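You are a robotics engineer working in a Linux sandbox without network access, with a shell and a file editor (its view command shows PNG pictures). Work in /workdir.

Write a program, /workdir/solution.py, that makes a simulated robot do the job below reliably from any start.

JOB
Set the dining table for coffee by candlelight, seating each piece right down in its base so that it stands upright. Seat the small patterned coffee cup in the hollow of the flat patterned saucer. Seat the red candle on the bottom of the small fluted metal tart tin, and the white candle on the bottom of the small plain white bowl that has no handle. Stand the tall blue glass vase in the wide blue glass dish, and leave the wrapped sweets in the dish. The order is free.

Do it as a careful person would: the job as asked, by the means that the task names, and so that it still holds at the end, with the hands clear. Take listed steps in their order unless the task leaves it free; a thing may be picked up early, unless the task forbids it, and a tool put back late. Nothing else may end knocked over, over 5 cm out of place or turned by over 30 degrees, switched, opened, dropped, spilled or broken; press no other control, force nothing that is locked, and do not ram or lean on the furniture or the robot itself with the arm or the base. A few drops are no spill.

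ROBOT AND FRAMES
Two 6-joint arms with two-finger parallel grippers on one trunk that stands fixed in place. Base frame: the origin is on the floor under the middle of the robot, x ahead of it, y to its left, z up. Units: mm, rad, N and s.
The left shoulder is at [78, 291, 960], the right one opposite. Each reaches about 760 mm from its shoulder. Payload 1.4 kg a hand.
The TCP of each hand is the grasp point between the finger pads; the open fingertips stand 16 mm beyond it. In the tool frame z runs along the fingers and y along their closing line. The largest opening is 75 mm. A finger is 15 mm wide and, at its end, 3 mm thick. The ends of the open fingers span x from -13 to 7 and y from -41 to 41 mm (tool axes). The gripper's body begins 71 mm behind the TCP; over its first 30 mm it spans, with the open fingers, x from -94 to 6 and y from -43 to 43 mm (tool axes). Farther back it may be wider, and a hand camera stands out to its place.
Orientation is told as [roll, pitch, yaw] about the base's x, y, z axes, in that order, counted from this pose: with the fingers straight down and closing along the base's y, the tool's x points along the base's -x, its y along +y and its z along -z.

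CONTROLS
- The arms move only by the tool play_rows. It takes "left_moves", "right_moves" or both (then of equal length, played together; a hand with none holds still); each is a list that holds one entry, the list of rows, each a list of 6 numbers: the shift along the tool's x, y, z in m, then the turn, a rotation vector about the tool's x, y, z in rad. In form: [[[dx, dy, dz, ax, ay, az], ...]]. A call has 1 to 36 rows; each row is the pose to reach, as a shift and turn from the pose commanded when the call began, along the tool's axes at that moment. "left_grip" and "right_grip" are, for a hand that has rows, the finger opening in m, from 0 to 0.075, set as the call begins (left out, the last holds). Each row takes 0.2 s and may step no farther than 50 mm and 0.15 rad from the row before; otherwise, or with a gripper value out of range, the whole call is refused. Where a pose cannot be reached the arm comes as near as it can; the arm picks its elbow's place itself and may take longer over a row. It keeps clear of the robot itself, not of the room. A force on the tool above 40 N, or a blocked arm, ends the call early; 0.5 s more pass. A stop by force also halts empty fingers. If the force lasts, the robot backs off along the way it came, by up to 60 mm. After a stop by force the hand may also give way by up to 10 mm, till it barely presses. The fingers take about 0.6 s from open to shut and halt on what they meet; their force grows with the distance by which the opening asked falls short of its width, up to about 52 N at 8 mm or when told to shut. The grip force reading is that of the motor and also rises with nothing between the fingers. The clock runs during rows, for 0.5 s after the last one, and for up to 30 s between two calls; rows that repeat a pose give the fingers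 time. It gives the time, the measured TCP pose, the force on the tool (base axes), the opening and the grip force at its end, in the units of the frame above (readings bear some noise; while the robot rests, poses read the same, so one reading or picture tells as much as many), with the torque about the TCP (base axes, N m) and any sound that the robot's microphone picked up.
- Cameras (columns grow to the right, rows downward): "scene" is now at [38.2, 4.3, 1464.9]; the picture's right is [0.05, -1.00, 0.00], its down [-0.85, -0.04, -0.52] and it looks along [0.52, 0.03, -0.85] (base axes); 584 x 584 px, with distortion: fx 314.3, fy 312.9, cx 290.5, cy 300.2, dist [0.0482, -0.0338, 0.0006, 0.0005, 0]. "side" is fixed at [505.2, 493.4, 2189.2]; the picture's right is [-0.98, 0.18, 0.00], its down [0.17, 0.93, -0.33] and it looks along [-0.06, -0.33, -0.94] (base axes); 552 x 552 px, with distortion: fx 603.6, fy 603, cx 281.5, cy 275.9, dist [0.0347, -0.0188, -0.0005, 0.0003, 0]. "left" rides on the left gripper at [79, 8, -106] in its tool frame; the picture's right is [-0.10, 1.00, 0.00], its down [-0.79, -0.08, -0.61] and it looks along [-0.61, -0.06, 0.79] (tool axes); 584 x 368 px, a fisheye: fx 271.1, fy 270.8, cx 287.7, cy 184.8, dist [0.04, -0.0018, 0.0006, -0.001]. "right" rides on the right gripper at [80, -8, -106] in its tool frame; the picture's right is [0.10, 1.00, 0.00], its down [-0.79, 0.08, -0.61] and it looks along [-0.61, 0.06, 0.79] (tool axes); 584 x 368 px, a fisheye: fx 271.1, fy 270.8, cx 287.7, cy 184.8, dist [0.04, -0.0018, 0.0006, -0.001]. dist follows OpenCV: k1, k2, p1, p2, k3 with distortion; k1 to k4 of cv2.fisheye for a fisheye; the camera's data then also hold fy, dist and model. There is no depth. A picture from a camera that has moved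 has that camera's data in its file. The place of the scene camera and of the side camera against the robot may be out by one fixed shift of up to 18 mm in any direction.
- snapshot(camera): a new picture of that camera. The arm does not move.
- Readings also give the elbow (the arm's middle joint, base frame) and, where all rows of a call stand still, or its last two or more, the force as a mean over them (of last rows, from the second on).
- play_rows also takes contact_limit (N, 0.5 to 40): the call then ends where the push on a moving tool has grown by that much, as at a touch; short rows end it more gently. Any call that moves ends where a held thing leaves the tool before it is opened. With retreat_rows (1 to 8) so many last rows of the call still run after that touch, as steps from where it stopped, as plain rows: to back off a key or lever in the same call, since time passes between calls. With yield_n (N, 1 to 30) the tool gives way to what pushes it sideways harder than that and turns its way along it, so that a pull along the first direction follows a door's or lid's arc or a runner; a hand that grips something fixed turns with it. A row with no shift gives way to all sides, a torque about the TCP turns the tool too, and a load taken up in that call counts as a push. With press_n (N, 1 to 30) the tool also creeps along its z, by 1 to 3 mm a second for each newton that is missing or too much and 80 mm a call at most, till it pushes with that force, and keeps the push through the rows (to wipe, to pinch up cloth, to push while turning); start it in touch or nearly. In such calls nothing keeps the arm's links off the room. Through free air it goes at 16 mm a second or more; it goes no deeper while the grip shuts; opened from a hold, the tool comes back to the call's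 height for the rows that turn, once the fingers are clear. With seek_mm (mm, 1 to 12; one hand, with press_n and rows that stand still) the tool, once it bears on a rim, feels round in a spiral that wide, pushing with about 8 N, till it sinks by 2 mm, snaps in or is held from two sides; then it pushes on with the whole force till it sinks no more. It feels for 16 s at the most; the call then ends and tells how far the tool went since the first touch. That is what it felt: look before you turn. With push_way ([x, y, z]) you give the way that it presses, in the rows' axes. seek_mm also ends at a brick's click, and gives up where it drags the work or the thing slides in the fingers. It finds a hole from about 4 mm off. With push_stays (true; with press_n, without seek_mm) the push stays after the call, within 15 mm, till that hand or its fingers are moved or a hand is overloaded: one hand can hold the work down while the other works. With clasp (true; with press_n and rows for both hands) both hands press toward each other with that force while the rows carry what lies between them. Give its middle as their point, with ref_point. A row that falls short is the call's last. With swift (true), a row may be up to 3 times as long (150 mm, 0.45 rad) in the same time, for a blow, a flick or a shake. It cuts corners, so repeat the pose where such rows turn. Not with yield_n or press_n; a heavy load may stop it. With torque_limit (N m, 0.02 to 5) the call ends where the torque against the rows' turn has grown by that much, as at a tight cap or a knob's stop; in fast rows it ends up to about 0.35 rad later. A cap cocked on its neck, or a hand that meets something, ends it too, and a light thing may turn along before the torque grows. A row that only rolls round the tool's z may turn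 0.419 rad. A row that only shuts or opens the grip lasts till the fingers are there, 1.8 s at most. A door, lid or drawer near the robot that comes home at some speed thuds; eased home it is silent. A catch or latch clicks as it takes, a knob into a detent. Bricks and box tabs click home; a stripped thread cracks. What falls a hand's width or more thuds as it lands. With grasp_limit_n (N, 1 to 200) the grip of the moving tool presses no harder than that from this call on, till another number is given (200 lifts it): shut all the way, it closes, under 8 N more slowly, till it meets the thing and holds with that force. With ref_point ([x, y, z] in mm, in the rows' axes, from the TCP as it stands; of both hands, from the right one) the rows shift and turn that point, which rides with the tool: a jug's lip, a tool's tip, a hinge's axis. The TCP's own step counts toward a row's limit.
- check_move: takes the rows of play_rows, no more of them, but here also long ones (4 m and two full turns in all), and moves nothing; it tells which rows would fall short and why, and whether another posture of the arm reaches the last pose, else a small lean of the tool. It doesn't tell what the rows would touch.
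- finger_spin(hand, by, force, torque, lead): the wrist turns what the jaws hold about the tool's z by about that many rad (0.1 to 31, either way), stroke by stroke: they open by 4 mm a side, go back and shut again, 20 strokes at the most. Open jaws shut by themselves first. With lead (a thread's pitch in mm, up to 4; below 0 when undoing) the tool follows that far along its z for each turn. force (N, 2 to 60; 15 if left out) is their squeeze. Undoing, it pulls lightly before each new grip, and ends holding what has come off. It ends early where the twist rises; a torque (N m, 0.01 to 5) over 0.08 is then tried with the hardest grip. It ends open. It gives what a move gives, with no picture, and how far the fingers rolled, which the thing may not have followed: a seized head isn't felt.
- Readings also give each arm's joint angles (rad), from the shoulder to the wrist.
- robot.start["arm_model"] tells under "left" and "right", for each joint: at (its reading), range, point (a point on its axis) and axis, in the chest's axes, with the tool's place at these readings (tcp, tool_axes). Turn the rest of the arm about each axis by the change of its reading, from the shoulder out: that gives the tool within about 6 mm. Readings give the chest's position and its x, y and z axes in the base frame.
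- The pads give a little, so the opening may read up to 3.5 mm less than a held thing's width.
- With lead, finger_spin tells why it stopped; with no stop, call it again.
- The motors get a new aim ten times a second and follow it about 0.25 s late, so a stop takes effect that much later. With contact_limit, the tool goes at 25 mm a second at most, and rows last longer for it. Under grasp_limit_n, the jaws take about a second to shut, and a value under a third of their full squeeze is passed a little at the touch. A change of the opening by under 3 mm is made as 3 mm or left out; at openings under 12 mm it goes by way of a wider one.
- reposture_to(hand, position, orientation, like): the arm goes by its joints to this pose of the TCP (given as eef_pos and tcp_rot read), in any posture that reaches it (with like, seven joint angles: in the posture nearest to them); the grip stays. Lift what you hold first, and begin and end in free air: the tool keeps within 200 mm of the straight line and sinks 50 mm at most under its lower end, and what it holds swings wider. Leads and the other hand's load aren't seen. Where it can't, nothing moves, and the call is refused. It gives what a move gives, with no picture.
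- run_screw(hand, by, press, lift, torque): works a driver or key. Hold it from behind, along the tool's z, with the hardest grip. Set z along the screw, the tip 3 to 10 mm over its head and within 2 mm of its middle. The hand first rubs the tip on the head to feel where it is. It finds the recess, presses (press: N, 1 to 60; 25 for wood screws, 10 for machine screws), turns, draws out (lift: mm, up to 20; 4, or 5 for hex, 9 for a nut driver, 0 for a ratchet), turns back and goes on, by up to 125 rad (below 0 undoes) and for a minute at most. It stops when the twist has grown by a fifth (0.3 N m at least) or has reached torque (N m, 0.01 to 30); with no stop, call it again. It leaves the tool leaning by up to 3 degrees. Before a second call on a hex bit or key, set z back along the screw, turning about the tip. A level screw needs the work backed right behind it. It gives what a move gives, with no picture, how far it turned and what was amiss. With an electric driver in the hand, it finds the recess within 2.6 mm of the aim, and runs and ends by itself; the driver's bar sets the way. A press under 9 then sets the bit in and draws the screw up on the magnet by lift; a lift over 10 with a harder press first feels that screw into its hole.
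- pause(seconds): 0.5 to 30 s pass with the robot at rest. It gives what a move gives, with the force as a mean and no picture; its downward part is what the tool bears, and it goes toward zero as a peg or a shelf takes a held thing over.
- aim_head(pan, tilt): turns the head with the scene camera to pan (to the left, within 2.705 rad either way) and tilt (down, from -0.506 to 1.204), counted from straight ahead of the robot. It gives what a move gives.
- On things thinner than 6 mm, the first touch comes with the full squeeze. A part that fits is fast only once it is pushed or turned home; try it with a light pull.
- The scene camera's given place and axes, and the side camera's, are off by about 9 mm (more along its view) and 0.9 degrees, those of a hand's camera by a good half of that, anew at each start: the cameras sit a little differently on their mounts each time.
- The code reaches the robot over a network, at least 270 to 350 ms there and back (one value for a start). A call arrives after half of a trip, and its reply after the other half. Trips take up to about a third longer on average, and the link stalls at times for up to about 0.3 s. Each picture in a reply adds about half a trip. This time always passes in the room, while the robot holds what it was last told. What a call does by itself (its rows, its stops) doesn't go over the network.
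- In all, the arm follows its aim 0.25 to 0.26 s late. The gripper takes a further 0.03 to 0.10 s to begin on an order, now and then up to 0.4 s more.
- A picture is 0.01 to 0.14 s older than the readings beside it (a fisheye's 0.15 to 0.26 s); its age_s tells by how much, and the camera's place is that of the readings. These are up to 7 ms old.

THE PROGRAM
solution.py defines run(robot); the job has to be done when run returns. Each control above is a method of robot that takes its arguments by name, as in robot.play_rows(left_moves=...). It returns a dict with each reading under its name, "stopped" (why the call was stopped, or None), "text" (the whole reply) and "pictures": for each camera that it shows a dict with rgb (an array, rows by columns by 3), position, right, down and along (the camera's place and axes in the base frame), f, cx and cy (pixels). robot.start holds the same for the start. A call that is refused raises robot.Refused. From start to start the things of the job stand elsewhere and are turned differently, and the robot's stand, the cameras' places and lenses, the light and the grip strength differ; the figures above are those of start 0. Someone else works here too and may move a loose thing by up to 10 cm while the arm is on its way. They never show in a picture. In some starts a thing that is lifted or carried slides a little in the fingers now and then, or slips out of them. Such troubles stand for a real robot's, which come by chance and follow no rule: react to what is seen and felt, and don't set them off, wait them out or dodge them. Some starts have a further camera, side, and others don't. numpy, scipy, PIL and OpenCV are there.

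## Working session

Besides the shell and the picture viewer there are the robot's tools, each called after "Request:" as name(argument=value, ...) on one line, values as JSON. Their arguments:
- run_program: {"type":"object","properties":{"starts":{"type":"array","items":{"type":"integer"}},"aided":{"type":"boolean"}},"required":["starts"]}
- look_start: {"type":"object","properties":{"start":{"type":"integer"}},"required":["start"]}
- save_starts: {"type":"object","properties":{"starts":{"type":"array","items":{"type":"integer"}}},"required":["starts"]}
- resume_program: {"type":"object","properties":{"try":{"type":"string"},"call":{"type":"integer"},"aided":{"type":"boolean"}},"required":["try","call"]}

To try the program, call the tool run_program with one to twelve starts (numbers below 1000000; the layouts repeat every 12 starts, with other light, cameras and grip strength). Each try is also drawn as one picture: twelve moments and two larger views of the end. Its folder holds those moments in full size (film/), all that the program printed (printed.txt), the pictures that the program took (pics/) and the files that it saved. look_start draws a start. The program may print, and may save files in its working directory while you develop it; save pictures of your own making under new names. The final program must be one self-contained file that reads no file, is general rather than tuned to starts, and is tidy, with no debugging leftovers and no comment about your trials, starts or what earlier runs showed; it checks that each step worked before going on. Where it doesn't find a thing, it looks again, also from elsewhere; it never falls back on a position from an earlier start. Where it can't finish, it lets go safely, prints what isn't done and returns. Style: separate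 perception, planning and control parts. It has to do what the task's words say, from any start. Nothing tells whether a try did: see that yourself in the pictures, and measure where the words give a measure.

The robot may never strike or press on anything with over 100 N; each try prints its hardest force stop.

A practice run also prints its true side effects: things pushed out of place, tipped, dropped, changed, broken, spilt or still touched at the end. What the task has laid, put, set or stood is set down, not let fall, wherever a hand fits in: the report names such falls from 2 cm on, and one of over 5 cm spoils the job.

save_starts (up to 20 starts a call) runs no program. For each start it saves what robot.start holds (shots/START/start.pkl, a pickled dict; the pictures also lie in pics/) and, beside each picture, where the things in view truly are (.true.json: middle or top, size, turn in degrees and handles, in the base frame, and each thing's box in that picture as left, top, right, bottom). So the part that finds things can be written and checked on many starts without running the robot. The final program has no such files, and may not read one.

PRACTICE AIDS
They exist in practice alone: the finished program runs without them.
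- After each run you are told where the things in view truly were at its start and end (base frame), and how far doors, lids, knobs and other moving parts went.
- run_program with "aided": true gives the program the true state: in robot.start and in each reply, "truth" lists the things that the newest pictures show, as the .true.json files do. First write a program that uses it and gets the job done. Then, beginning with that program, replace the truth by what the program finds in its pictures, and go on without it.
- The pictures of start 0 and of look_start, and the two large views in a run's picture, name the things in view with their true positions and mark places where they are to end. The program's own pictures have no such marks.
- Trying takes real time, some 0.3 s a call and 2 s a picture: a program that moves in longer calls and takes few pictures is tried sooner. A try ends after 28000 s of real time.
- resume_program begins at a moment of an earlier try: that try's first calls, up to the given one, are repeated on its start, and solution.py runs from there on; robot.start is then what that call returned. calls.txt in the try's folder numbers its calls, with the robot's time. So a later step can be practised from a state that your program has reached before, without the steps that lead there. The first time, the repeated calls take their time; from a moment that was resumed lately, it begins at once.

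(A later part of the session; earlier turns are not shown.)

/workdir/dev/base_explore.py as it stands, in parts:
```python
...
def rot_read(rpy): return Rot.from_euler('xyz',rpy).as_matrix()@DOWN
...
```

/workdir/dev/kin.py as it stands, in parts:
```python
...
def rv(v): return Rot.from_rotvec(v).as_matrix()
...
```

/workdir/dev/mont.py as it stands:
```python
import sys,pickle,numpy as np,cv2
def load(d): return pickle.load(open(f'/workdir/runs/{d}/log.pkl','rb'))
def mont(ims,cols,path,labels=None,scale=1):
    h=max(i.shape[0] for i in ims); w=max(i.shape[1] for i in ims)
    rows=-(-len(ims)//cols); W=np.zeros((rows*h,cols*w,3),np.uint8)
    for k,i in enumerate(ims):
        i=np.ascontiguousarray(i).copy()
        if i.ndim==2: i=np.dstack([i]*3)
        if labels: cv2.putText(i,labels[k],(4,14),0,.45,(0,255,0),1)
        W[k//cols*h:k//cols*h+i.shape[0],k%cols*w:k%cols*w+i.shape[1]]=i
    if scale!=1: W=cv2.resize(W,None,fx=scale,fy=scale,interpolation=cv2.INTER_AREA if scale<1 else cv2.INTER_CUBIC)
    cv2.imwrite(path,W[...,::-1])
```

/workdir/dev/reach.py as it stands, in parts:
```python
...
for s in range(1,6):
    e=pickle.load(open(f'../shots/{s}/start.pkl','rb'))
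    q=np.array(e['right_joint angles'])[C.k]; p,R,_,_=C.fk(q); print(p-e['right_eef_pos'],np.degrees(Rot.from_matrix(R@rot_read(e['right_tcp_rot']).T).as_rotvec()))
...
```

View /workdir/view/m.png

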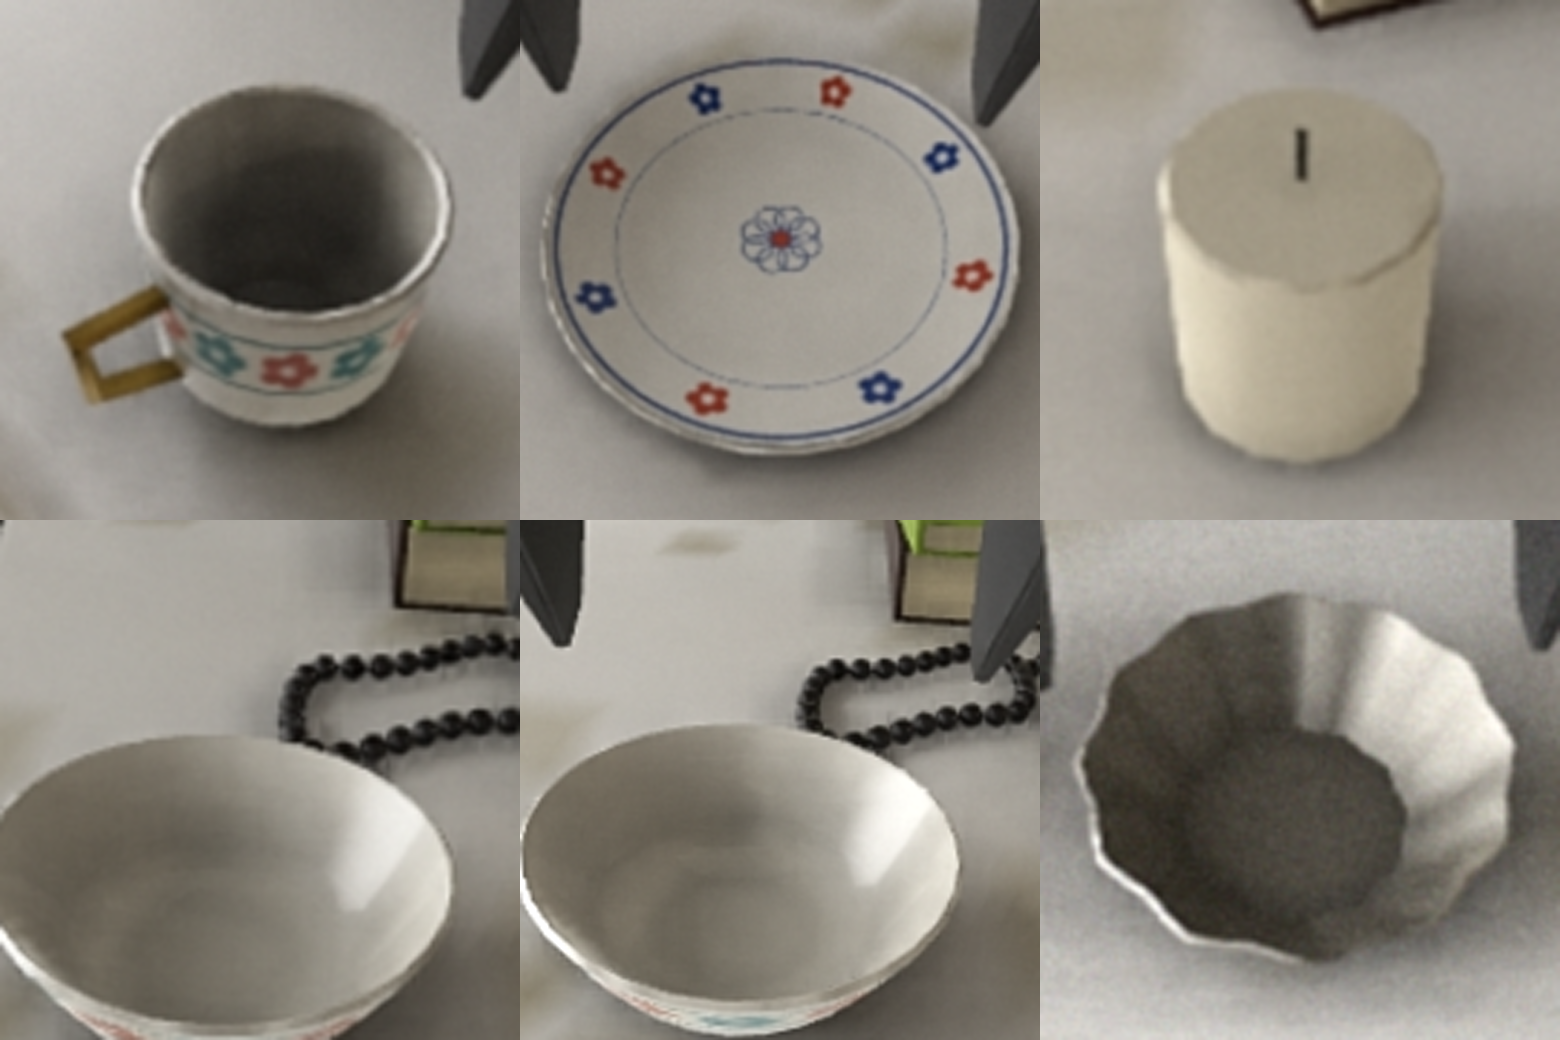

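```bash
cd /workdir/dev; cat > vis0.py <<'E'
import numpy as np, cv2, pickle
from scipy.spatial.transform import Rotation as Rot
from scipy import ndimage as ndi
from kin import *
from mont import *
TABLE=816.
class View:
    def __init__(s,pic):
        s.rgb=pic['rgb']; s.p=np.array(pic['position'],float)
        R=np.array([pic['right'],pic['down'],pic['along']]).T; u,_,v=np.linalg.svd(R); s.R=u@v
        s.p0,s.R0=s.p.copy(),s.R.copy()
        s.f=np.array([pic['f'],pic['fy']]); s.c=np.array([pic['cx'],pic['cy']]); s.k=np.array(pic['dist']); s.fish=pic['model']=='fisheye'
        s.img=cv2.GaussianBlur(s.rgb.astype(np.float32),(0,0),.7)
        s.h,s.w=s.rgb.shape[:2]
        s.mask=np.zeros((s.h,s.w),bool)
    def pix(s,C):
        k=s.k
        if s.fish:
            r=np.hypot(C[...,0],C[...,1])+1e-9; t=np.arctan2(r,C[...,2]); t2=t*t
            d=t*(1+t2*(k[0]+t2*(k[1]+t2*(k[2]+t2*k[3]))))
            return C[...,:2]*(d/r)[...,None]*s.f+s.c
        z=np.maximum(C[...,2],1e-3); x=C[...,0]/z; y=C[...,1]/z; r2=np.minimum(x*x+y*y,2.2)
        g=1+r2*(k[0]+r2*(k[1]+r2*k[4]))
        return np.stack([x*g+2*k[2]*x*y+k[3]*(r2+2*x*x),y*g+k[2]*(r2+2*y*y)+2*k[3]*x*y],-1)*s.f+s.c
    def project(s,P): return s.pix((P-s.p)@s.R)
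    def jac(s,P):
        u=s.project(P)
        return u,np.stack([(s.project(P+e*.01)-u)/.01 for e in np.eye(3)],-1)
    def ray(s,uv):
        uv=np.array(uv,float).reshape(-1,1,2); K=np.array([[s.f[0],0,s.c[0]],[0,s.f[1],s.c[1]],[0,0,1]])
        x=(cv2.fisheye.undistortPoints(uv,K,s.k) if s.fish else cv2.undistortPoints(uv,K,s.k))[:,0]
        d=np.c_[x,np.ones(len(x))]; return d/np.linalg.norm(d,axis=1)[:,None]@s.R.T
    def sample(s,uv,img=None):
        img=s.img if img is None else img
        return cv2.remap(img,uv[...,0].astype(np.float32),uv[...,1].astype(np.float32),cv2.INTER_LINEAR,borderMode=cv2.BORDER_REPLICATE)
SH={
 'candle':dict(prof=[(0,19.7),(44.5,19.7)],rings=[]),
 'tin':dict(prof=[(0,23),(27,39)],rings=[]),
 'cup':dict(prof=[(0,18),(6,22.5),(14,25.3),(30,27),(53.5,29)],rings=[]),
 'saucer':dict(prof=[(0,28),(14,51),(16,52)],rings=[(16,49.)]),
 'bowl':dict(prof=[(0,18),(8,28),(20,38),(36.5,44)],rings=[]),
 'dish':dict(prof=[(0,75),(59,178)],rings=[]),
 'vase':dict(prof=[(0,36),(20,54),(50,62),(80,55),(105,38),(130,22),(165,21),(195,27),(229,41)],rings=[]),
}
KIND={'red':'candle','white':'candle','tart tin':'tin','coffee cup':'cup','coffee saucer':'saucer','grounds cup':'bowl','blue glass dish':'dish','blue glass vase':'vase'}
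def inside(prof,Q,margin=0):
    z,r=np.array(prof).T
    return (Q[...,2]>z[0]+margin)&(Q[...,2]<z[-1]-margin)&(np.hypot(Q[...,0],Q[...,1])<np.interp(Q[...,2],z,r)-margin)
def hidden(prof,Q,eye,margin=.6):
    z,r=np.array(prof).T; d=eye-Q; L=np.linalg.norm(d,axis=1); d=d/L[:,None]
    c=np.array([0,0,z[-1]/2]); rad=np.hypot(r.max(),z[-1]/2)
    t0=((c-Q)*d).sum(1); t=np.clip(t0[:,None]+np.linspace(-rad,rad,48),0,L[:,None])
    return inside(prof,Q[:,None]+d[:,None]*t[...,None],margin).any(1)
def outline(sh,eye,step):
    # returns z,r,phi,tangent,outward,label ; label: 0 silhouette 1 inner rim 2 line ; vertex weights
    z,r=np.array(sh['prof'],float).T; d=max(np.hypot(*eye[:2]),1e-6); az=np.arctan2(eye[1],eye[0])
    sl=np.diff(r)/np.diff(z)
    phi=np.arccos(np.clip((r[:-1]+sl*(eye[2]-z[:-1]))/d,-1,1))
    ph=np.r_[np.pi if eye[2]<z[0] else 0,phi,np.pi if eye[2]>z[-1] else 0]
    out=[]
    def arc(zz,rr,a,b,lab,idx):
        n=int(round(abs(b-a)*rr/step))
        if n<1: return
        for sg in(1,-1):
            t=az+sg*(a+(b-a)*(np.arange(n)+.5)/n)
            out.append(np.c_[rr*np.cos(t),rr*np.sin(t),np.full(n,zz),-np.sin(t),np.cos(t),np.zeros(n),np.full(n,lab),np.full(n,idx)])
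    for i in range(len(z)):
        convex=i in(0,len(z)-1) or sl[i]<sl[i-1]
        if convex: arc(z[i],r[i],ph[i],ph[i+1],0,i)
        if i<len(z)-1 and 0<phi[i]<np.pi:
            L=np.hypot(z[i+1]-z[i],r[i+1]-r[i]); n=max(1,int(round(L/step))); u=(np.arange(n)+.5)/n
            rr=r[i]+u*(r[i+1]-r[i])
            for sg in(1,-1):
                c,s=np.cos(az+sg*phi[i]),np.sin(az+sg*phi[i])
                out.append(np.c_[rr*c,rr*s,z[i]+u*(z[i+1]-z[i]),np.tile(np.array([sl[i]*c,sl[i]*s,1])/np.hypot(1,sl[i]),(n,1)),np.zeros(n),i+u])
    if eye[2]>z[-1]:
        arc(z[-1],r[-1],0,phi[-1],1,len(z)-1)
    O=np.vstack(out); O=O[~hidden(sh['prof'],O[:,:3],eye)]; out=[O]
    for j,(zz,rr) in enumerate(sh['rings']): arc(zz,rr,0,np.pi,2,100+j)
    return np.vstack(out)
def gripper_mask(v):
    g=v.img.max(2); m=(g<105)&(g-v.img.min(2)<22)
    m=cv2.morphologyEx(m.astype(np.uint8),cv2.MORPH_OPEN,np.ones((3,3)))
    box=np.zeros_like(m); 
    cv2.fillPoly(box,[np.array([[205,140],[235,140],[235,285],[340,285],[340,145],[372,145],[470,270],[450,368],[120,368],[85,270]],np.int32)],1)
    return cv2.dilate(m&box,np.ones((7,7)))>0
def contour(v,objs,name,step_px=3):
    sh=SH[KIND[name]]; o=objs[name]; dist=np.linalg.norm(v.p-o)
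    O=outline(sh,v.p-o,max(step_px*dist/v.f[0],1))
    P=O[:,:3]+o; keep=np.ones(len(P),bool)
    for n,q in objs.items():
        if n!=name: keep&=~hidden(SH[KIND[n]]['prof'],P-q,v.p-q,-2)
    u,J=v.jac(P); t=np.einsum('nij,nj->ni',J,O[:,3:6]); t/=np.linalg.norm(t,axis=1)[:,None]+1e-9
    nrm=np.c_[-t[:,1],t[:,0]]
    ok=(u[:,0]>6)&(u[:,0]<v.w-7)&(u[:,1]>6)&(u[:,1]<v.h-7)
    if v.fish: ok&=np.linalg.norm(u-v.c,axis=1)<285
    keep&=ok
    ui=np.clip(np.round(u).astype(int),0,[v.w-1,v.h-1]); keep&=~v.mask[ui[:,1],ui[:,0]]
    return P[keep],u[keep],nrm[keep],J[keep],O[keep]
def match(v,u,n,lab,reach):
    t=np.arange(-reach-2,reach+2.01,.5); tg=np.c_[n[:,1],-n[:,0]]
    pr=sum(v.sample(u[:,None]+n[:,None]*t[None,:,None]+tg[:,None]*a) for a in(-1,0,1))/3
    g=np.linalg.norm(pr[:,5:-3]-pr[:,3:-5],axis=2)
    l=pr[...,0]; line=np.maximum((l[:,8:]+l[:,:-8])/2-l[:,4:-4],0)
    g=np.where((lab==2)[:,None],line,g); t=t[4:-4]
    sc=np.sqrt(g)*np.exp(-.5*(t/(reach*.8))**2)
    pk=np.zeros_like(g,bool); pk[:,1:-1]=(g[:,1:-1]>=g[:,2:])&(g[:,1:-1]>=g[:,:-2])
    i=np.clip((sc*pk).argmax(1),1,len(t)-2); k=np.arange(len(u))
    a,b,c=g[k,i-1],g[k,i],g[k,i+1]
    off=t[i]+.5*np.clip(.5*(a-c)/np.minimum(a-2*b+c,-1e-6),-.5,.5)
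    return off,b*pk[k,i]
def orient_maps(v,nb=12,pool=3):
    im=cv2.GaussianBlur(v.img,(0,0),.8)
    gx=cv2.Sobel(im,-1,1,0)/8; gy=cv2.Sobel(im,-1,0,1)/8
    xx,xy,yy=(gx*gx).sum(2),(gx*gy).sum(2),(gy*gy).sum(2)
    M=[]
    for b in range(nb):
        c,s=np.cos(b*np.pi/nb),np.sin(b*np.pi/nb)
        m=(xx*c*c+2*xy*c*s+yy*s*s)/(xx+yy+20); m=m**3*np.sqrt(np.minimum(1,(xx+yy)/150))
        M.append(cv2.GaussianBlur(m.astype(np.float32),(0,0),1.5))
    return np.array(M)
def coarse(v,objs,names,R=36):
    M=np.pad(orient_maps(v),((0,0),(R,R),(R,R))); best=(-1,)
    base=v.R.copy()
    for roll in np.radians([-6,-4,-2,0,2,4,6]):
        v.R=base@rv([0,0,roll]); S=np.zeros((2*R+1,2*R+1))
        for nme in names:
            P,u,n,J,O=contour(v,objs,nme)
            if len(P)<10: continue
            b=np.round(np.arctan2(n[:,1],n[:,0])%np.pi/np.pi*12).astype(int)%12
            A=sum(M[k,y:y+2*R+1,x:x+2*R+1] for k,(x,y) in zip(b,np.round(u).astype(int)))
            S+=ndi.maximum_filter(A/np.sqrt(len(P)),7)*.7+.3*A/np.sqrt(len(P))
        y,x=np.unravel_index(S.argmax(),S.shape)
        if S.max()>best[0]: best=(S.max(),roll,x-R,y-R)
    v.R=base@rv([0,0,best[1]])@rv([best[3]/v.f[0],-best[2]/v.f[0],0])
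def fitcam(v,objs,names,reaches=(12,9,7,5,4,3,3,2.5,2.5)):
    for reach in reaches:
        H=np.diag([1/15**2]*3+[1/.08**2]*3); g=-H@np.r_[v.p-v.p0,Rot.from_matrix(v.R@v.R0.T).as_rotvec()]; res=[]
        for nme in names:
            P,u,n,J,O=contour(v,objs,nme)
            if len(P)<10: continue
            off,st=match(v,u,n,O[:,6],reach)
            a=np.einsum('ni,nij->nj',n,J); A=np.c_[-a,-np.cross(P-v.p,a)]
            w=np.minimum(st/25,1)**2/(1+(off/(reach/3))**2)*.2
            H+=A.T@(A*w[:,None]); g+=A.T@(w*off); res.append(off[st>10])
        d=np.linalg.solve(H,g); v.p=v.p+d[:3]; v.R=rv(d[3:])@v.R
    return np.median(np.abs(np.concatenate(res))),np.sqrt(np.diag(np.linalg.inv(H)))
def draw(v,objs,names,scale=1):
    im=cv2.resize(v.rgb,None,fx=scale,fy=scale,interpolation=cv2.INTER_CUBIC)
    for nme in names:
        P,u,n,J,O=contour(v,objs,nme)
        for x,y in np.round((u+.5)*scale-.5).astype(int): im[y:y+1+(scale>1),x:x+1+(scale>1)]=(0,255,0)
    return im
def truth_objs(L):
    o={}
    for n,k,r,t in L:
        for x in r.get('truth',[]):
            nm=x['name']
            if nm=='votive candle': nm='red' if x['centre'][1]>0 else 'white'
            if nm=='blue dish': nm='blue glass dish'
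            if nm in KIND and nm not in o: o[nm]=np.r_[x.get('centre',x.get('top'))[:2],TABLE]
    return o
E
cat > t1.py <<'E'
from vis0 import *
import sys
np.set_printoptions(precision=1,suppress=True,linewidth=200)
for d in sys.argv[1:]:
    L=load(d); objs=truth_objs(L); ims=[];out=[];prev={}
    for n,k,r,t in L:
        if n=='snapshot': 
            c=k['camera']
            if c in('left','right') and ':' not in t or c=='side' or (c=='scene' and t!='park'): continue
            v=View(r['pictures'][c]); names=list(objs)
            if v.fish: v.mask=gripper_mask(v)
            coarse(v,objs,names); e,sd=fitcam(v,objs,names)
            w=Rot.from_matrix(v.R@v.R0.T).as_rotvec()
            print('%-18s %-5s'%(t,c),'dp',v.p-v.p0,'dw',np.degrees(w),'cam',np.degrees(v.R0.T@w),'res %.2f'%e,sd[:3])
            if v.fish: ims.append(draw(v,objs,names)[::-1,::-1])
            out.append((t,c,last,v.p,v.R,v.p0,v.R0))
        elif 'left_eef_pos' in r: last={a:b for a,b in r.items() if a not in('pictures','truth','text')}
    pickle.dump(out,open(f'../runs/{d}/cams.pkl','wb'))
    mont(ims[::2],3,'../view/m.png')
E
time python3 t1.py 002_start4 002_start0
```

```text
park               scene dp [ -2.3  -2.6 -13.1] dw [-0.5 -0.2 -0.4] cam [0.2 0.6 0. ] res 0.40 [2.8 4.2 3.2]
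coffee cup:0       right dp [-2.7 -0.8 -3.5] dw [ 3.1 -0.9  2.3] cam [-2.8  2.8 -0.1] res 0.35 [1.  1.1 1.4]
coffee cup:1       right dp [-4.3  0.6 -4.9] dw [ 2.7 -1.3  2.6] cam [-2.9  2.7 -0.4] res 0.43 [0.8 0.8 1.1]
coffee cup:2       right dp [-4.   0.  -3.9] dw [ 2.9 -0.7  2.5] cam [-2.6  3.  -0.3] res 0.37 [0.7 0.6 1.6]
coffee saucer:0    right dp [-4.9 -2.2 -2.1] dw [ 2.6 -2.5  2. ] cam [-3.1  2.8 -0. ] res 0.45 [0.7 0.6 1. ]
coffee saucer:1    right dp [-3.8 -3.5 -2. ] dw [ 2.5 -2.4  2.5] cam [-2.9  3.  -0.1] res 0.36 [0.5 0.4 0.7]
coffee saucer:2    right dp [-4.8 -3.9 -3.8] dw [ 2.8 -2.4  2.1] cam [-3.  3.  0.] res 0.33 [0.3 0.3 0.5]
white:0            right dp [-3.7 -7.9 -2. ] dw [ 1.8 -3.1  2.7] cam [-3.   3.4  0.3] res 0.40 [1.4 1.3 1. ]
white:1            right dp [-3.5 -8.2 -2.3] dw [ 1.4 -3.1  2.7] cam [-3.   3.1  0.3] res 0.33 [1.  1.  0.9]
white:2            right dp [-4.6 -8.  -3.6] dw [ 1.7 -3.1  2.4] cam [-3.   3.1  0.4] res 0.31 [0.8 0.7 0.6]
grounds cup:0      right dp [-6.9 -1.4 -7.6] dw [  2.6 -10.3   0.3] cam [-10.4   1.6   1.9] res 0.59 [2.1 2.1 1.6]
grounds cup:1      right dp [-1.5  6.1 -2. ] dw [ 2.9  6.9 -0. ] cam [6.9 0.9 2.8] res 0.88 [1.6 2.3 2.1]
grounds cup:2      right dp [-2.3 -6.4  1.2] dw [-0.4 -2.8  2.7] cam [-3.   2.5 -0.3] res 0.43 [0.4 0.8 0.6]
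tart tin:0         left  dp [ 1.6  2.8 -5.9] dw [-0.3 -2.  -1.6] cam [-2.  -1.3  0.9] res 0.56 [0.7 0.8 1. ]
tart tin:1         left  dp [ 2.7  3.3 -3.8] dw [-0.2 -1.7 -1.6] cam [-1.8 -1.2  0.9] res 0.61 [0.5 0.6 0.9]
tart tin:2         left  dp [ 3.6  3.3 -3.4] dw [-0.5 -1.3 -1.7] cam [-1.3 -1.5  0.9] res 0.58 [0.4 0.5 0.7]
red:0              left  dp [ 1.7  3.9 -3.4] dw [ 0.3 -1.5 -1.7] cam [-1.6 -1.5  0.8] res 0.46 [1.  1.4 1. ]
red:1              left  dp [ 0.9  3.9 -2.9] dw [ 0.7 -1.6 -1.4] cam [-1.8 -1.1  0.8] res 0.58 [0.9 1.2 1.2]
red:2              left  dp [ 2.4  7.8 -2.3] dw [-0.3 -1.  -2.1] cam [-0.9 -2.   0.7] res 0.50 [0.9 0.9 0.8]
blue glass vase:0  left  dp [ 2.3  4.2 -0.2] dw [ 0.5 -1.2 -1.2] cam [-1.4 -1.   0.5] res 0.37 [0.8 1.3 1.1]
blue glass vase:1  left  dp [ 1.3  2.4 -1.1] dw [ 1.7 -1.7 -0.9] cam [-2.1 -0.7  1.1] res 0.48 [1.2 1.7 1.7]
blue glass vase:2  left  dp [-2.2  1.9 -6.2] dw [ 2.7 -2.9 -0.8] cam [-3.6 -0.7  1.7] res 0.56 [1.5 1.9 2.4]
blue glass dish:0  left  dp [ 2.4 -2.1  4.3] dw [ 1.1 -1.5 -1.2] cam [-1.1 -0.7  1.8] res 0.34 [0.6 1.2 1. ]
blue glass dish:1  left  dp [ 3.  -2.7  7. ] dw [ 1.4 -1.3 -1.1] cam [-0.9 -1.   1.8] res 0.19 [1.  1.9 1.4]
blue glass dish:2  left  dp [ 3.3 -4.6  7.4] dw [ 1.8 -1.4 -1.2] cam [-0.9 -1.4  1.9] res 0.20 [1.8 2.2 1.2]
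park               scene dp [-17.   -9.    0.6] dw [-0.1 -0.2 -0.2] cam [0.2 0.3 0.1] res 0.38 [3.1 4.8 3.2]
coffee cup:0       right dp [-0.6  3.   4. ] dw [ 1.3 -0.8 -0.6] cam [-1.2  0.2  1.1] res 0.44 [0.8 0.7 1. ]
coffee cup:1       right dp [-0.4  2.6  5. ] dw [ 1.2 -0.7 -0.4] cam [-1.1  0.3  0.9] res 0.43 [0.5 0.5 0.6]
coffee cup:2       right dp [1.5 1.1 4.5] dw [ 1.4 -0.2 -0.5] cam [-0.8  0.5  1.1] res 0.35 [0.5 0.4 0.6]
coffee saucer:0    right dp [0.8 0.9 5. ] dw [ 1.2 -1.  -0.3] cam [-1.1  0.6  1. ] res 0.36 [0.9 0.7 1. ]
coffee saucer:1    right dp [-0.1 -0.8  2.7] dw [ 1.3 -1.4  0.4] cam [-1.6  1.   0.6] res 0.43 [0.7 0.7 0.8]
coffee saucer:2    right dp [-0.2 -0.1  1.9] dw [ 1.2 -1.5 -0. ] cam [-1.6  0.7  0.7] res 0.40 [0.4 0.5 0.4]
white:0            right dp [ 0.6 -1.4  3.6] dw [ 1.3 -1.5 -0.2] cam [-1.4  0.8  1.1] res 0.39 [1.1 1.1 1.2]
white:1            right dp [ 0.3 -0.3  2.3] dw [ 1.2 -1.6 -0.2] cam [-1.5  0.6  1.2] res 0.44 [0.9 0.8 0.9]
white:2            right dp [ 2.1 -1.5  3.7] dw [ 1.5 -1.  -0.5] cam [-0.9  0.7  1.5] res 0.39 [0.7 0.6 0.6]
grounds cup:0      right dp [-0.4  0.   7.1] dw [ 1.  -1.2 -0.6] cam [-1.2 -0.1  1.2] res 0.15 [1.5 1.5 1.2]
grounds cup:1      right dp [-3.   1.1  3.8] dw [ 0.7 -1.4 -0.8] cam [-1.3 -0.7  0.9] res 0.40 [0.8 1.  1.2]
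grounds cup:2      right dp [-2.3 -0.8  5. ] dw [ 0.9 -1.2 -0.7] cam [-1.2 -0.4  1.1] res 0.22 [0.5 0.6 1. ]
tart tin:0         left  dp [-11.1   1.7  11. ] dw [-1.8 -0.6  2.1] cam [-0.7  0.1 -2.7] res 0.36 [1.  1.  1.2]
tart tin:1         left  dp [-4.6 -9.7  9.8] dw [0.6 0.8 3. ] cam [ 0.9  2.5 -1.6] res 0.80 [1.4 1.  1.4]
tart tin:2         left  dp [-10.2   2.1  10.4] dw [-1.9 -0.5  2. ] cam [-0.6 -0.  -2.7] res 0.42 [0.5 0.6 0.7]
red:0              left  dp [-9.8  0.5 10. ] dw [-1.8 -1.   1.8] cam [-0.8 -0.2 -2.7] res 0.41 [1.1 1.3 1.3]
red:1              left  dp [-12.3  -1.6  10.6] dw [-1.7 -1.1  1.9] cam [-0.8  0.3 -2.7] res 0.38 [0.8 0.9 0.9]
red:2              left  dp [-10.7  -0.8  10.6] dw [-1.7 -1.1  2. ] cam [-0.8  0.1 -2.7] res 0.47 [0.7 0.8 0.7]
blue glass vase:0  left  dp [-14.5  -1.2   5.2] dw [-2.4 -1.1  1.2] cam [-0.7  0.4 -2.7] res 0.43 [0.9 1.1 1.3]
blue glass vase:1  left  dp [-14.4  -3.2   2.3] dw [-2.2 -0.9  0.6] cam [-0.5  0.6 -2.4] res 0.44 [1.2 2.2 1.3]
blue glass vase:2  left  dp [-13.   -0.5   2.1] dw [-1.9 -0.9 -0.3] cam [-0.6  0.  -2.1] res 0.38 [1.2 1.9 1.3]
blue glass dish:0  left  dp [-15.1   7.1   7.4] dw [-1.9  0.3  0.8] cam [-0.5  0.3 -2. ] res 0.36 [0.8 1.3 1. ]
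blue glass dish:1  left  dp [-16.1   6.1   5.1] dw [-1.6  0.5  0.3] cam [-0.2  0.3 -1.7] res 0.26 [0.8 1.1 1.1]
blue glass dish:2  left  dp [-15.6   5.3   3.2] dw [-1.5  0.6 -0. ] cam [-0.1  0.2 -1.6] res 0.27 [1.1 1.  1. ]
real	0m23.916s
user	0m23.571s
sys	0m0.344s
```

View /workdir/view/m.png

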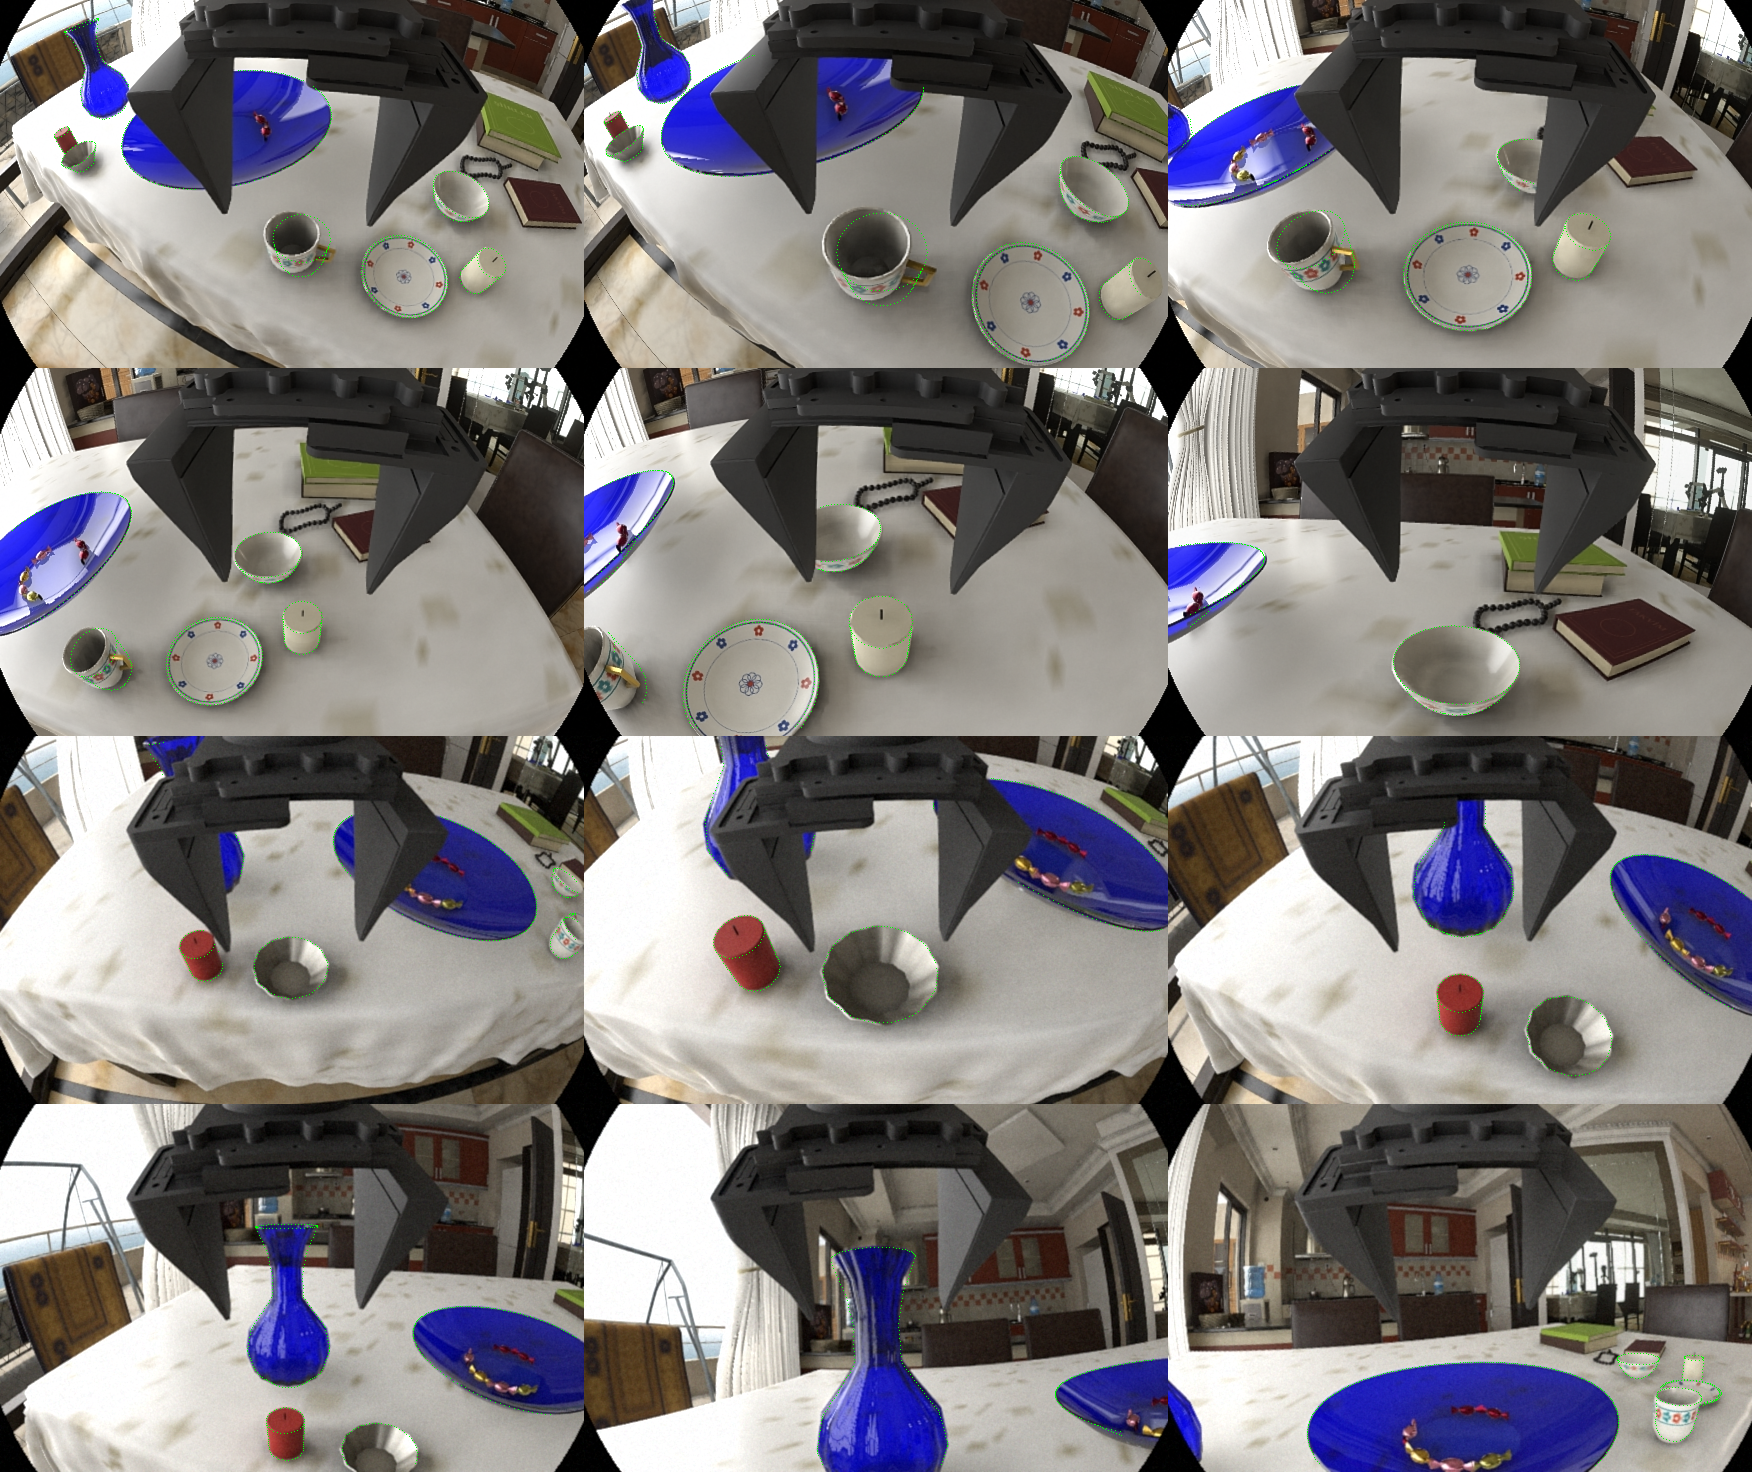

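```bash
cd /workdir/dev; python3 - <<'E'
from vis0 import *
A=load('002_start0')
ims=[]
last=None
for n,k,r,t in A:
    if n=='snapshot' and t in('grip75','grip25','grip0') and k['camera']=='right' and len(ims)<3 or (n=='snapshot' and t=='white:0'):
        im=r['pictures']['right']['rgb']
        im=(255*(im/255.)**.55).astype(np.uint8)
        im=cv2.resize(im[120:340,80:480],None,fx=2,fy=2,interpolation=cv2.INTER_CUBIC)
        v=View(r['pictures']['right']); p=np.array(last['right_eef_pos']);R=rot_read(last['right_tcp_rot']); w=last['right_width']/2
        for q in ([0,0,0],[0,w,0],[0,-w,0],[7,w,16],[-13,w,16],[7,-w,16],[-13,-w,16],[6,43,-71],[6,-43,-71]):
            u=(v.project(p+R@np.array(q,float))-[80,120]+.5)*2-.5
            cv2.circle(im,tuple(np.round(u).astype(int)),2,(255,0,0),-1)
        ims.append(im)
        print(R.T@(v.p-p),np.round(R.T@v.R,4))
    elif 'left_eef_pos' in r: last=r
mont(ims,2,'../view/m.png')
E
```

```text
[  79.67958221   -8.10574984 -106.02806703] [[ 9.620e-02 -7.865e-01 -6.101e-01]
 [ 9.954e-01  7.600e-02  5.910e-02]
 [-1.000e-04 -6.129e-01  7.901e-01]]
[  79.69459214   -8.13270487 -105.93843068] [[ 9.660e-02 -7.860e-01 -6.106e-01]
 [ 9.953e-01  7.670e-02  5.890e-02]
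 [ 5.000e-04 -6.135e-01  7.897e-01]]
[  79.77011175   -8.19661891 -105.95298349] [[ 9.630e-02 -7.860e-01 -6.106e-01]
 [ 9.954e-01  7.640e-02  5.860e-02]
 [ 6.000e-04 -6.135e-01  7.897e-01]]
[  79.67255059   -8.09901839 -106.28015141] [[ 9.650e-02 -7.875e-01 -6.088e-01]
 [ 9.953e-01  7.670e-02  5.850e-02]
 [ 6.000e-04 -6.116e-01  7.912e-01]]
```

View /workdir/view/m.png

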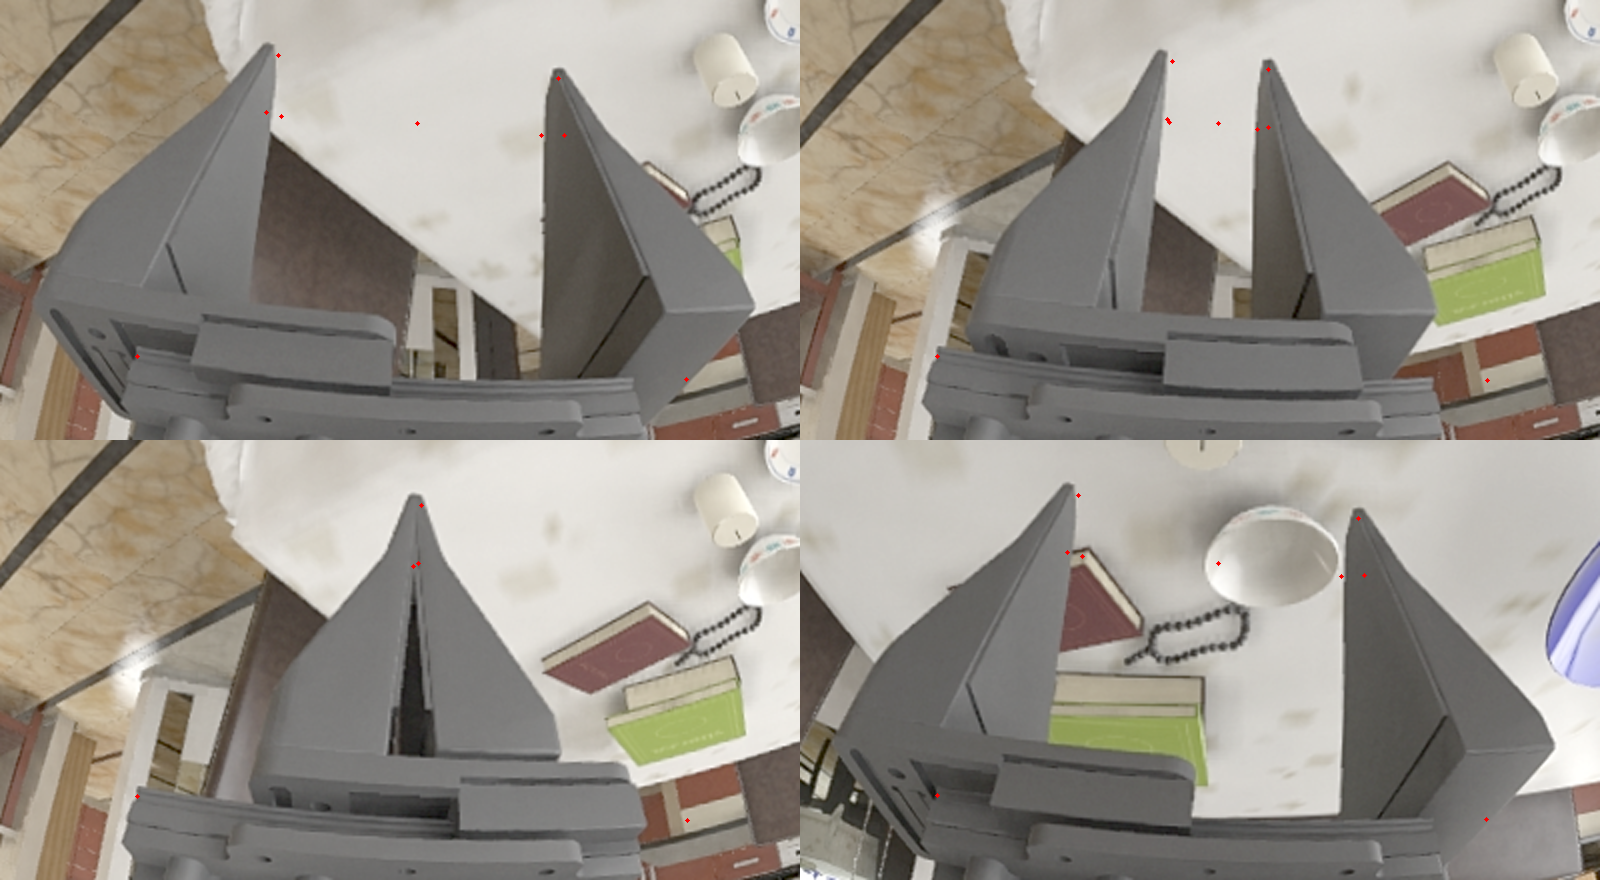

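```bash
cd /workdir/dev; cat > fing.py <<'E'
from vis0 import *
from scipy.optimize import least_squares
np.set_printoptions(precision=1,suppress=True,linewidth=200)
def toolview(pic,r,h):
    v=View(pic); p=np.array(r[h+'_eef_pos']);R=rot_read(r[h+'_tcp_rot'])
    v.p=R.T@(v.p-p); v.R=R.T@v.R; v.p0,v.R0=v.p.copy(),v.R.copy(); v.half=r[h+'_width']/2; return v
G={}
for s in range(20):
    d=pickle.load(open(f'../shots/{s}/start.pkl','rb'))
    for h in('left','right'): G[(s,h)]=[toolview(d['pictures'][h],d,h)]
for s,dn in((0,'002_start0'),(4,'002_start4')):
    for n,k,r,t in load(dn):
        if n=='snapshot' and k['camera'] in('left','right') and (t in('grip75','grip50','grip25') or t.endswith(':0')):
            G[(s,k['camera'])].append(toolview(r['pictures'][k['camera']],last,k['camera']))
        elif 'left_eef_pos' in r: last=r
for h in('left','right'):
    print(h,np.mean([g[0].p for k,g in G.items() if k[1]==h],0),np.std([g[0].p for k,g in G.items() if k[1]==h],0), np.round(np.mean([g[0].R for k,g in G.items() if k[1]==h],0),4).T.tolist())
v=G[(0,'right')][1]
a=np.array([(543,375),(545,200),(547,90),(555,68),(563,68),(590,128),(650,195),(738,268),(753,303)])/2+[80,120]
b=np.array([(452,375),(454,200),(457,82),(464,60),(472,60),(498,120),(550,188),(622,275),(637,310)])/2+[80,120]
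V=[]
for i,(p,q) in enumerate(zip(a,b)):
    f=lambda x:np.r_[v.project(x+[0,37.5,0])-p,(v.project(x+[0,12.5,0])-q)*[1,.1]]
    V.append(least_squares(f,np.zeros(3)).x)
V=np.array(V); V[:4,1]=0; V[:,0]-=2; V0=V.copy(); print(V)
M={k:np.zeros(6) for k in G}
def pts(V,half):
    P=[];T=[];W=[];S=[]
    for sg in(1,-1):
        for i in range(len(V)-1):
            n=max(2,int(np.linalg.norm(V0[i+1]-V0[i])/3))
            for u in (np.arange(n)+.5)/n:
                w=np.zeros(len(V)); w[i]=1-u; w[i+1]=u
                m=np.array([1,sg,1]); P.append((w@V+[0,half,0])*m); T.append((V[i+1]-V[i])*m); W.append(w); S.append(m)
    return map(np.array,(P,T,W,S))
keys=list(G); nv=V.size
for it,reach in enumerate((14,12,10,8,6,5,4,3,3,3,2.5,2.5,2.5,2.5)):
    N=nv+6*len(keys); H=np.zeros((N,N)); g=np.zeros(N)
    pv=np.full(V.shape,1/6.**2) if it>3 else np.full(V.shape,1e3); pv[:4,1]=1e3 if it<8 else 1/.5**2
    pr=np.r_[pv.ravel(),np.tile([1/3**2]*3+[1/.006**2]*3,len(keys))]
    x=np.r_[(V-V0).ravel(),np.concatenate([M[k] for k in keys])]
    H+=np.diag(pr); g-=pr*x; res=[]
    for j,k in enumerate(keys):
        for v in G[k]:
            v.p=v.p0+M[k][:3]; v.R=rv(M[k][3:])@v.R0
            P,T,W,S=pts(V,v.half); u,J=v.jac(P); t=np.einsum('nij,nj->ni',J,T); t/=np.linalg.norm(t,axis=1)[:,None]; n=np.c_[-t[:,1],t[:,0]]*S[:,1:2]
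            tt=np.arange(-reach-1,reach+1.01,.25); prof=v.sample(u[:,None]+n[:,None]*tt[None,:,None]).mean(2)
            gr=(prof[:,:-4]-prof[:,4:]); tt=tt[2:-2]; 
            dark=np.clip((130-np.c_[prof[:,8:],np.repeat(prof[:,-1:],4,1)])/30,0,1)
            sc=np.maximum(gr,0)*np.exp(-.5*(tt/reach)**2)*dark; i=sc.argmax(1); off=tt[i]; st=sc.max(1)
            a=np.einsum('ni,nij->nj',n,J)
            A=np.zeros((len(P),N)); A[:,:nv]=(W[:,:,None]*(a*S)[:,None]).reshape(len(P),-1); A[:,nv+6*j:nv+6*j+6]=np.c_[-a,-np.cross(P-v.p,a)]
            w=np.minimum(st/30,1)**2/(1+(off/(reach/3))**2)
            H+=A.T@(A*w[:,None]); g+=A.T@(w*off); res.append(off[st>20])
    d=np.linalg.solve(H,g); V=V+d[:nv].reshape(-1,3)
    for j,k in enumerate(keys): M[k]=M[k]+d[nv+6*j:nv+6*j+6]
    print(it,np.mean(np.abs(np.concatenate(res))),end='; ')
print();print(V.round(1).tolist())
A=np.array([M[k] for k in keys]); A[:,3:]*=57.3
np.set_printoptions(precision=2)
print(A[::2].mean(0),A[1::2].mean(0),A.std(0)); print(np.linalg.norm(A[:,:3],axis=1)); print(A[[0,1,8,9]])
ims=[]
for k in keys[:12:2]+keys[13:24:2]:
    v=G[k][0]; im=v.rgb.copy(); P=list(pts(V,v.half))[0]
    for x,y in np.round(v.project(P)).astype(int): im[y,x]=(0,255,0)
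    ims.append(im[125:325,80:480])
mont(ims,4,'../view/m.png')
pickle.dump(M,open('mounts.pkl','wb'))
E
time python3 fing.py
```

```text
left [  79.6    7.7 -106.5] [0.2 0.3 0.2] [[-0.0976, 0.9952, -0.0], [-0.787, -0.0772, -0.6121], [-0.6092, -0.0597, 0.7908]]
right [  79.7   -7.7 -106.1] [0.3 0.3 0.1] [[0.0975, 0.9952, 0.0001], [-0.7871, 0.0772, -0.612], [-0.6091, 0.0596, 0.7908]]
[[-53.8   0.  -39.9]
 [-21.5   0.   -4.4]
 [  1.    0.   15.5]
 [  7.3   0.   17. ]
 [  7.9   1.   16.3]
 [ -1.7   8.1   3.2]
 [ -1.5  17.  -21.6]
 [  9.   21.7 -51.9]
 [  6.7  23.6 -58.4]]
0 5.477377080543333; 1 1.8893449706187349; 2 1.255490734385724; 3 1.0873556283399415; 4 1.0275043936731107; 5 0.4851001086450411; 6 0.3220332018408941; 7 0.2752263374485597; 8 0.26861083416417414; 9 0.23968426328098896; 10 0.2153928161390848; 11 0.21638381201044388; 12 0.21566157347204162; 13 0.2147383815404615; 
[[-46.5, 1.9, -31.8], [-17.6, 0.1, 1.0], [-4.7, 0.0, 15.6], [5.9, 0.0, 15.5], [6.7, 2.5, 15.2], [6.5, 7.4, -11.7], [6.8, 12.6, -24.8], [6.9, 22.3, -48.6], [10.3, 20.8, -56.1]]
[-2.11  0.51  1.97 -0.11  0.01  0.06] [ 1.85 -0.15 -1.94 -0.14 -0.01  0.06] [4.79 3.2  5.55 0.29 0.21 0.18]
[12.6   4.97 11.7   6.76  7.08  5.42 16.06  7.86  8.1   4.61 14.7   8.19  5.8  10.52  2.35  2.1   4.17  6.6   6.66  4.17 11.65  9.83  5.22  5.3   8.55  3.23  7.99 12.83  4.83  4.93  6.05  7.3   8.46
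  8.33  4.95 11.56  4.69  3.06  4.32  8.11]
[[  7.29   1.09 -10.21   0.32   0.37  -0.  ]
 [ -2.99   2.93  -2.68   0.48   0.02   0.32]
 [ -5.35  -2.88   5.35  -0.23   0.05   0.08]
 [  0.99   3.79   2.43  -0.2   -0.07   0.14]]
real	0m2.996s
user	0m4.228s
sys	0m0.499s
```

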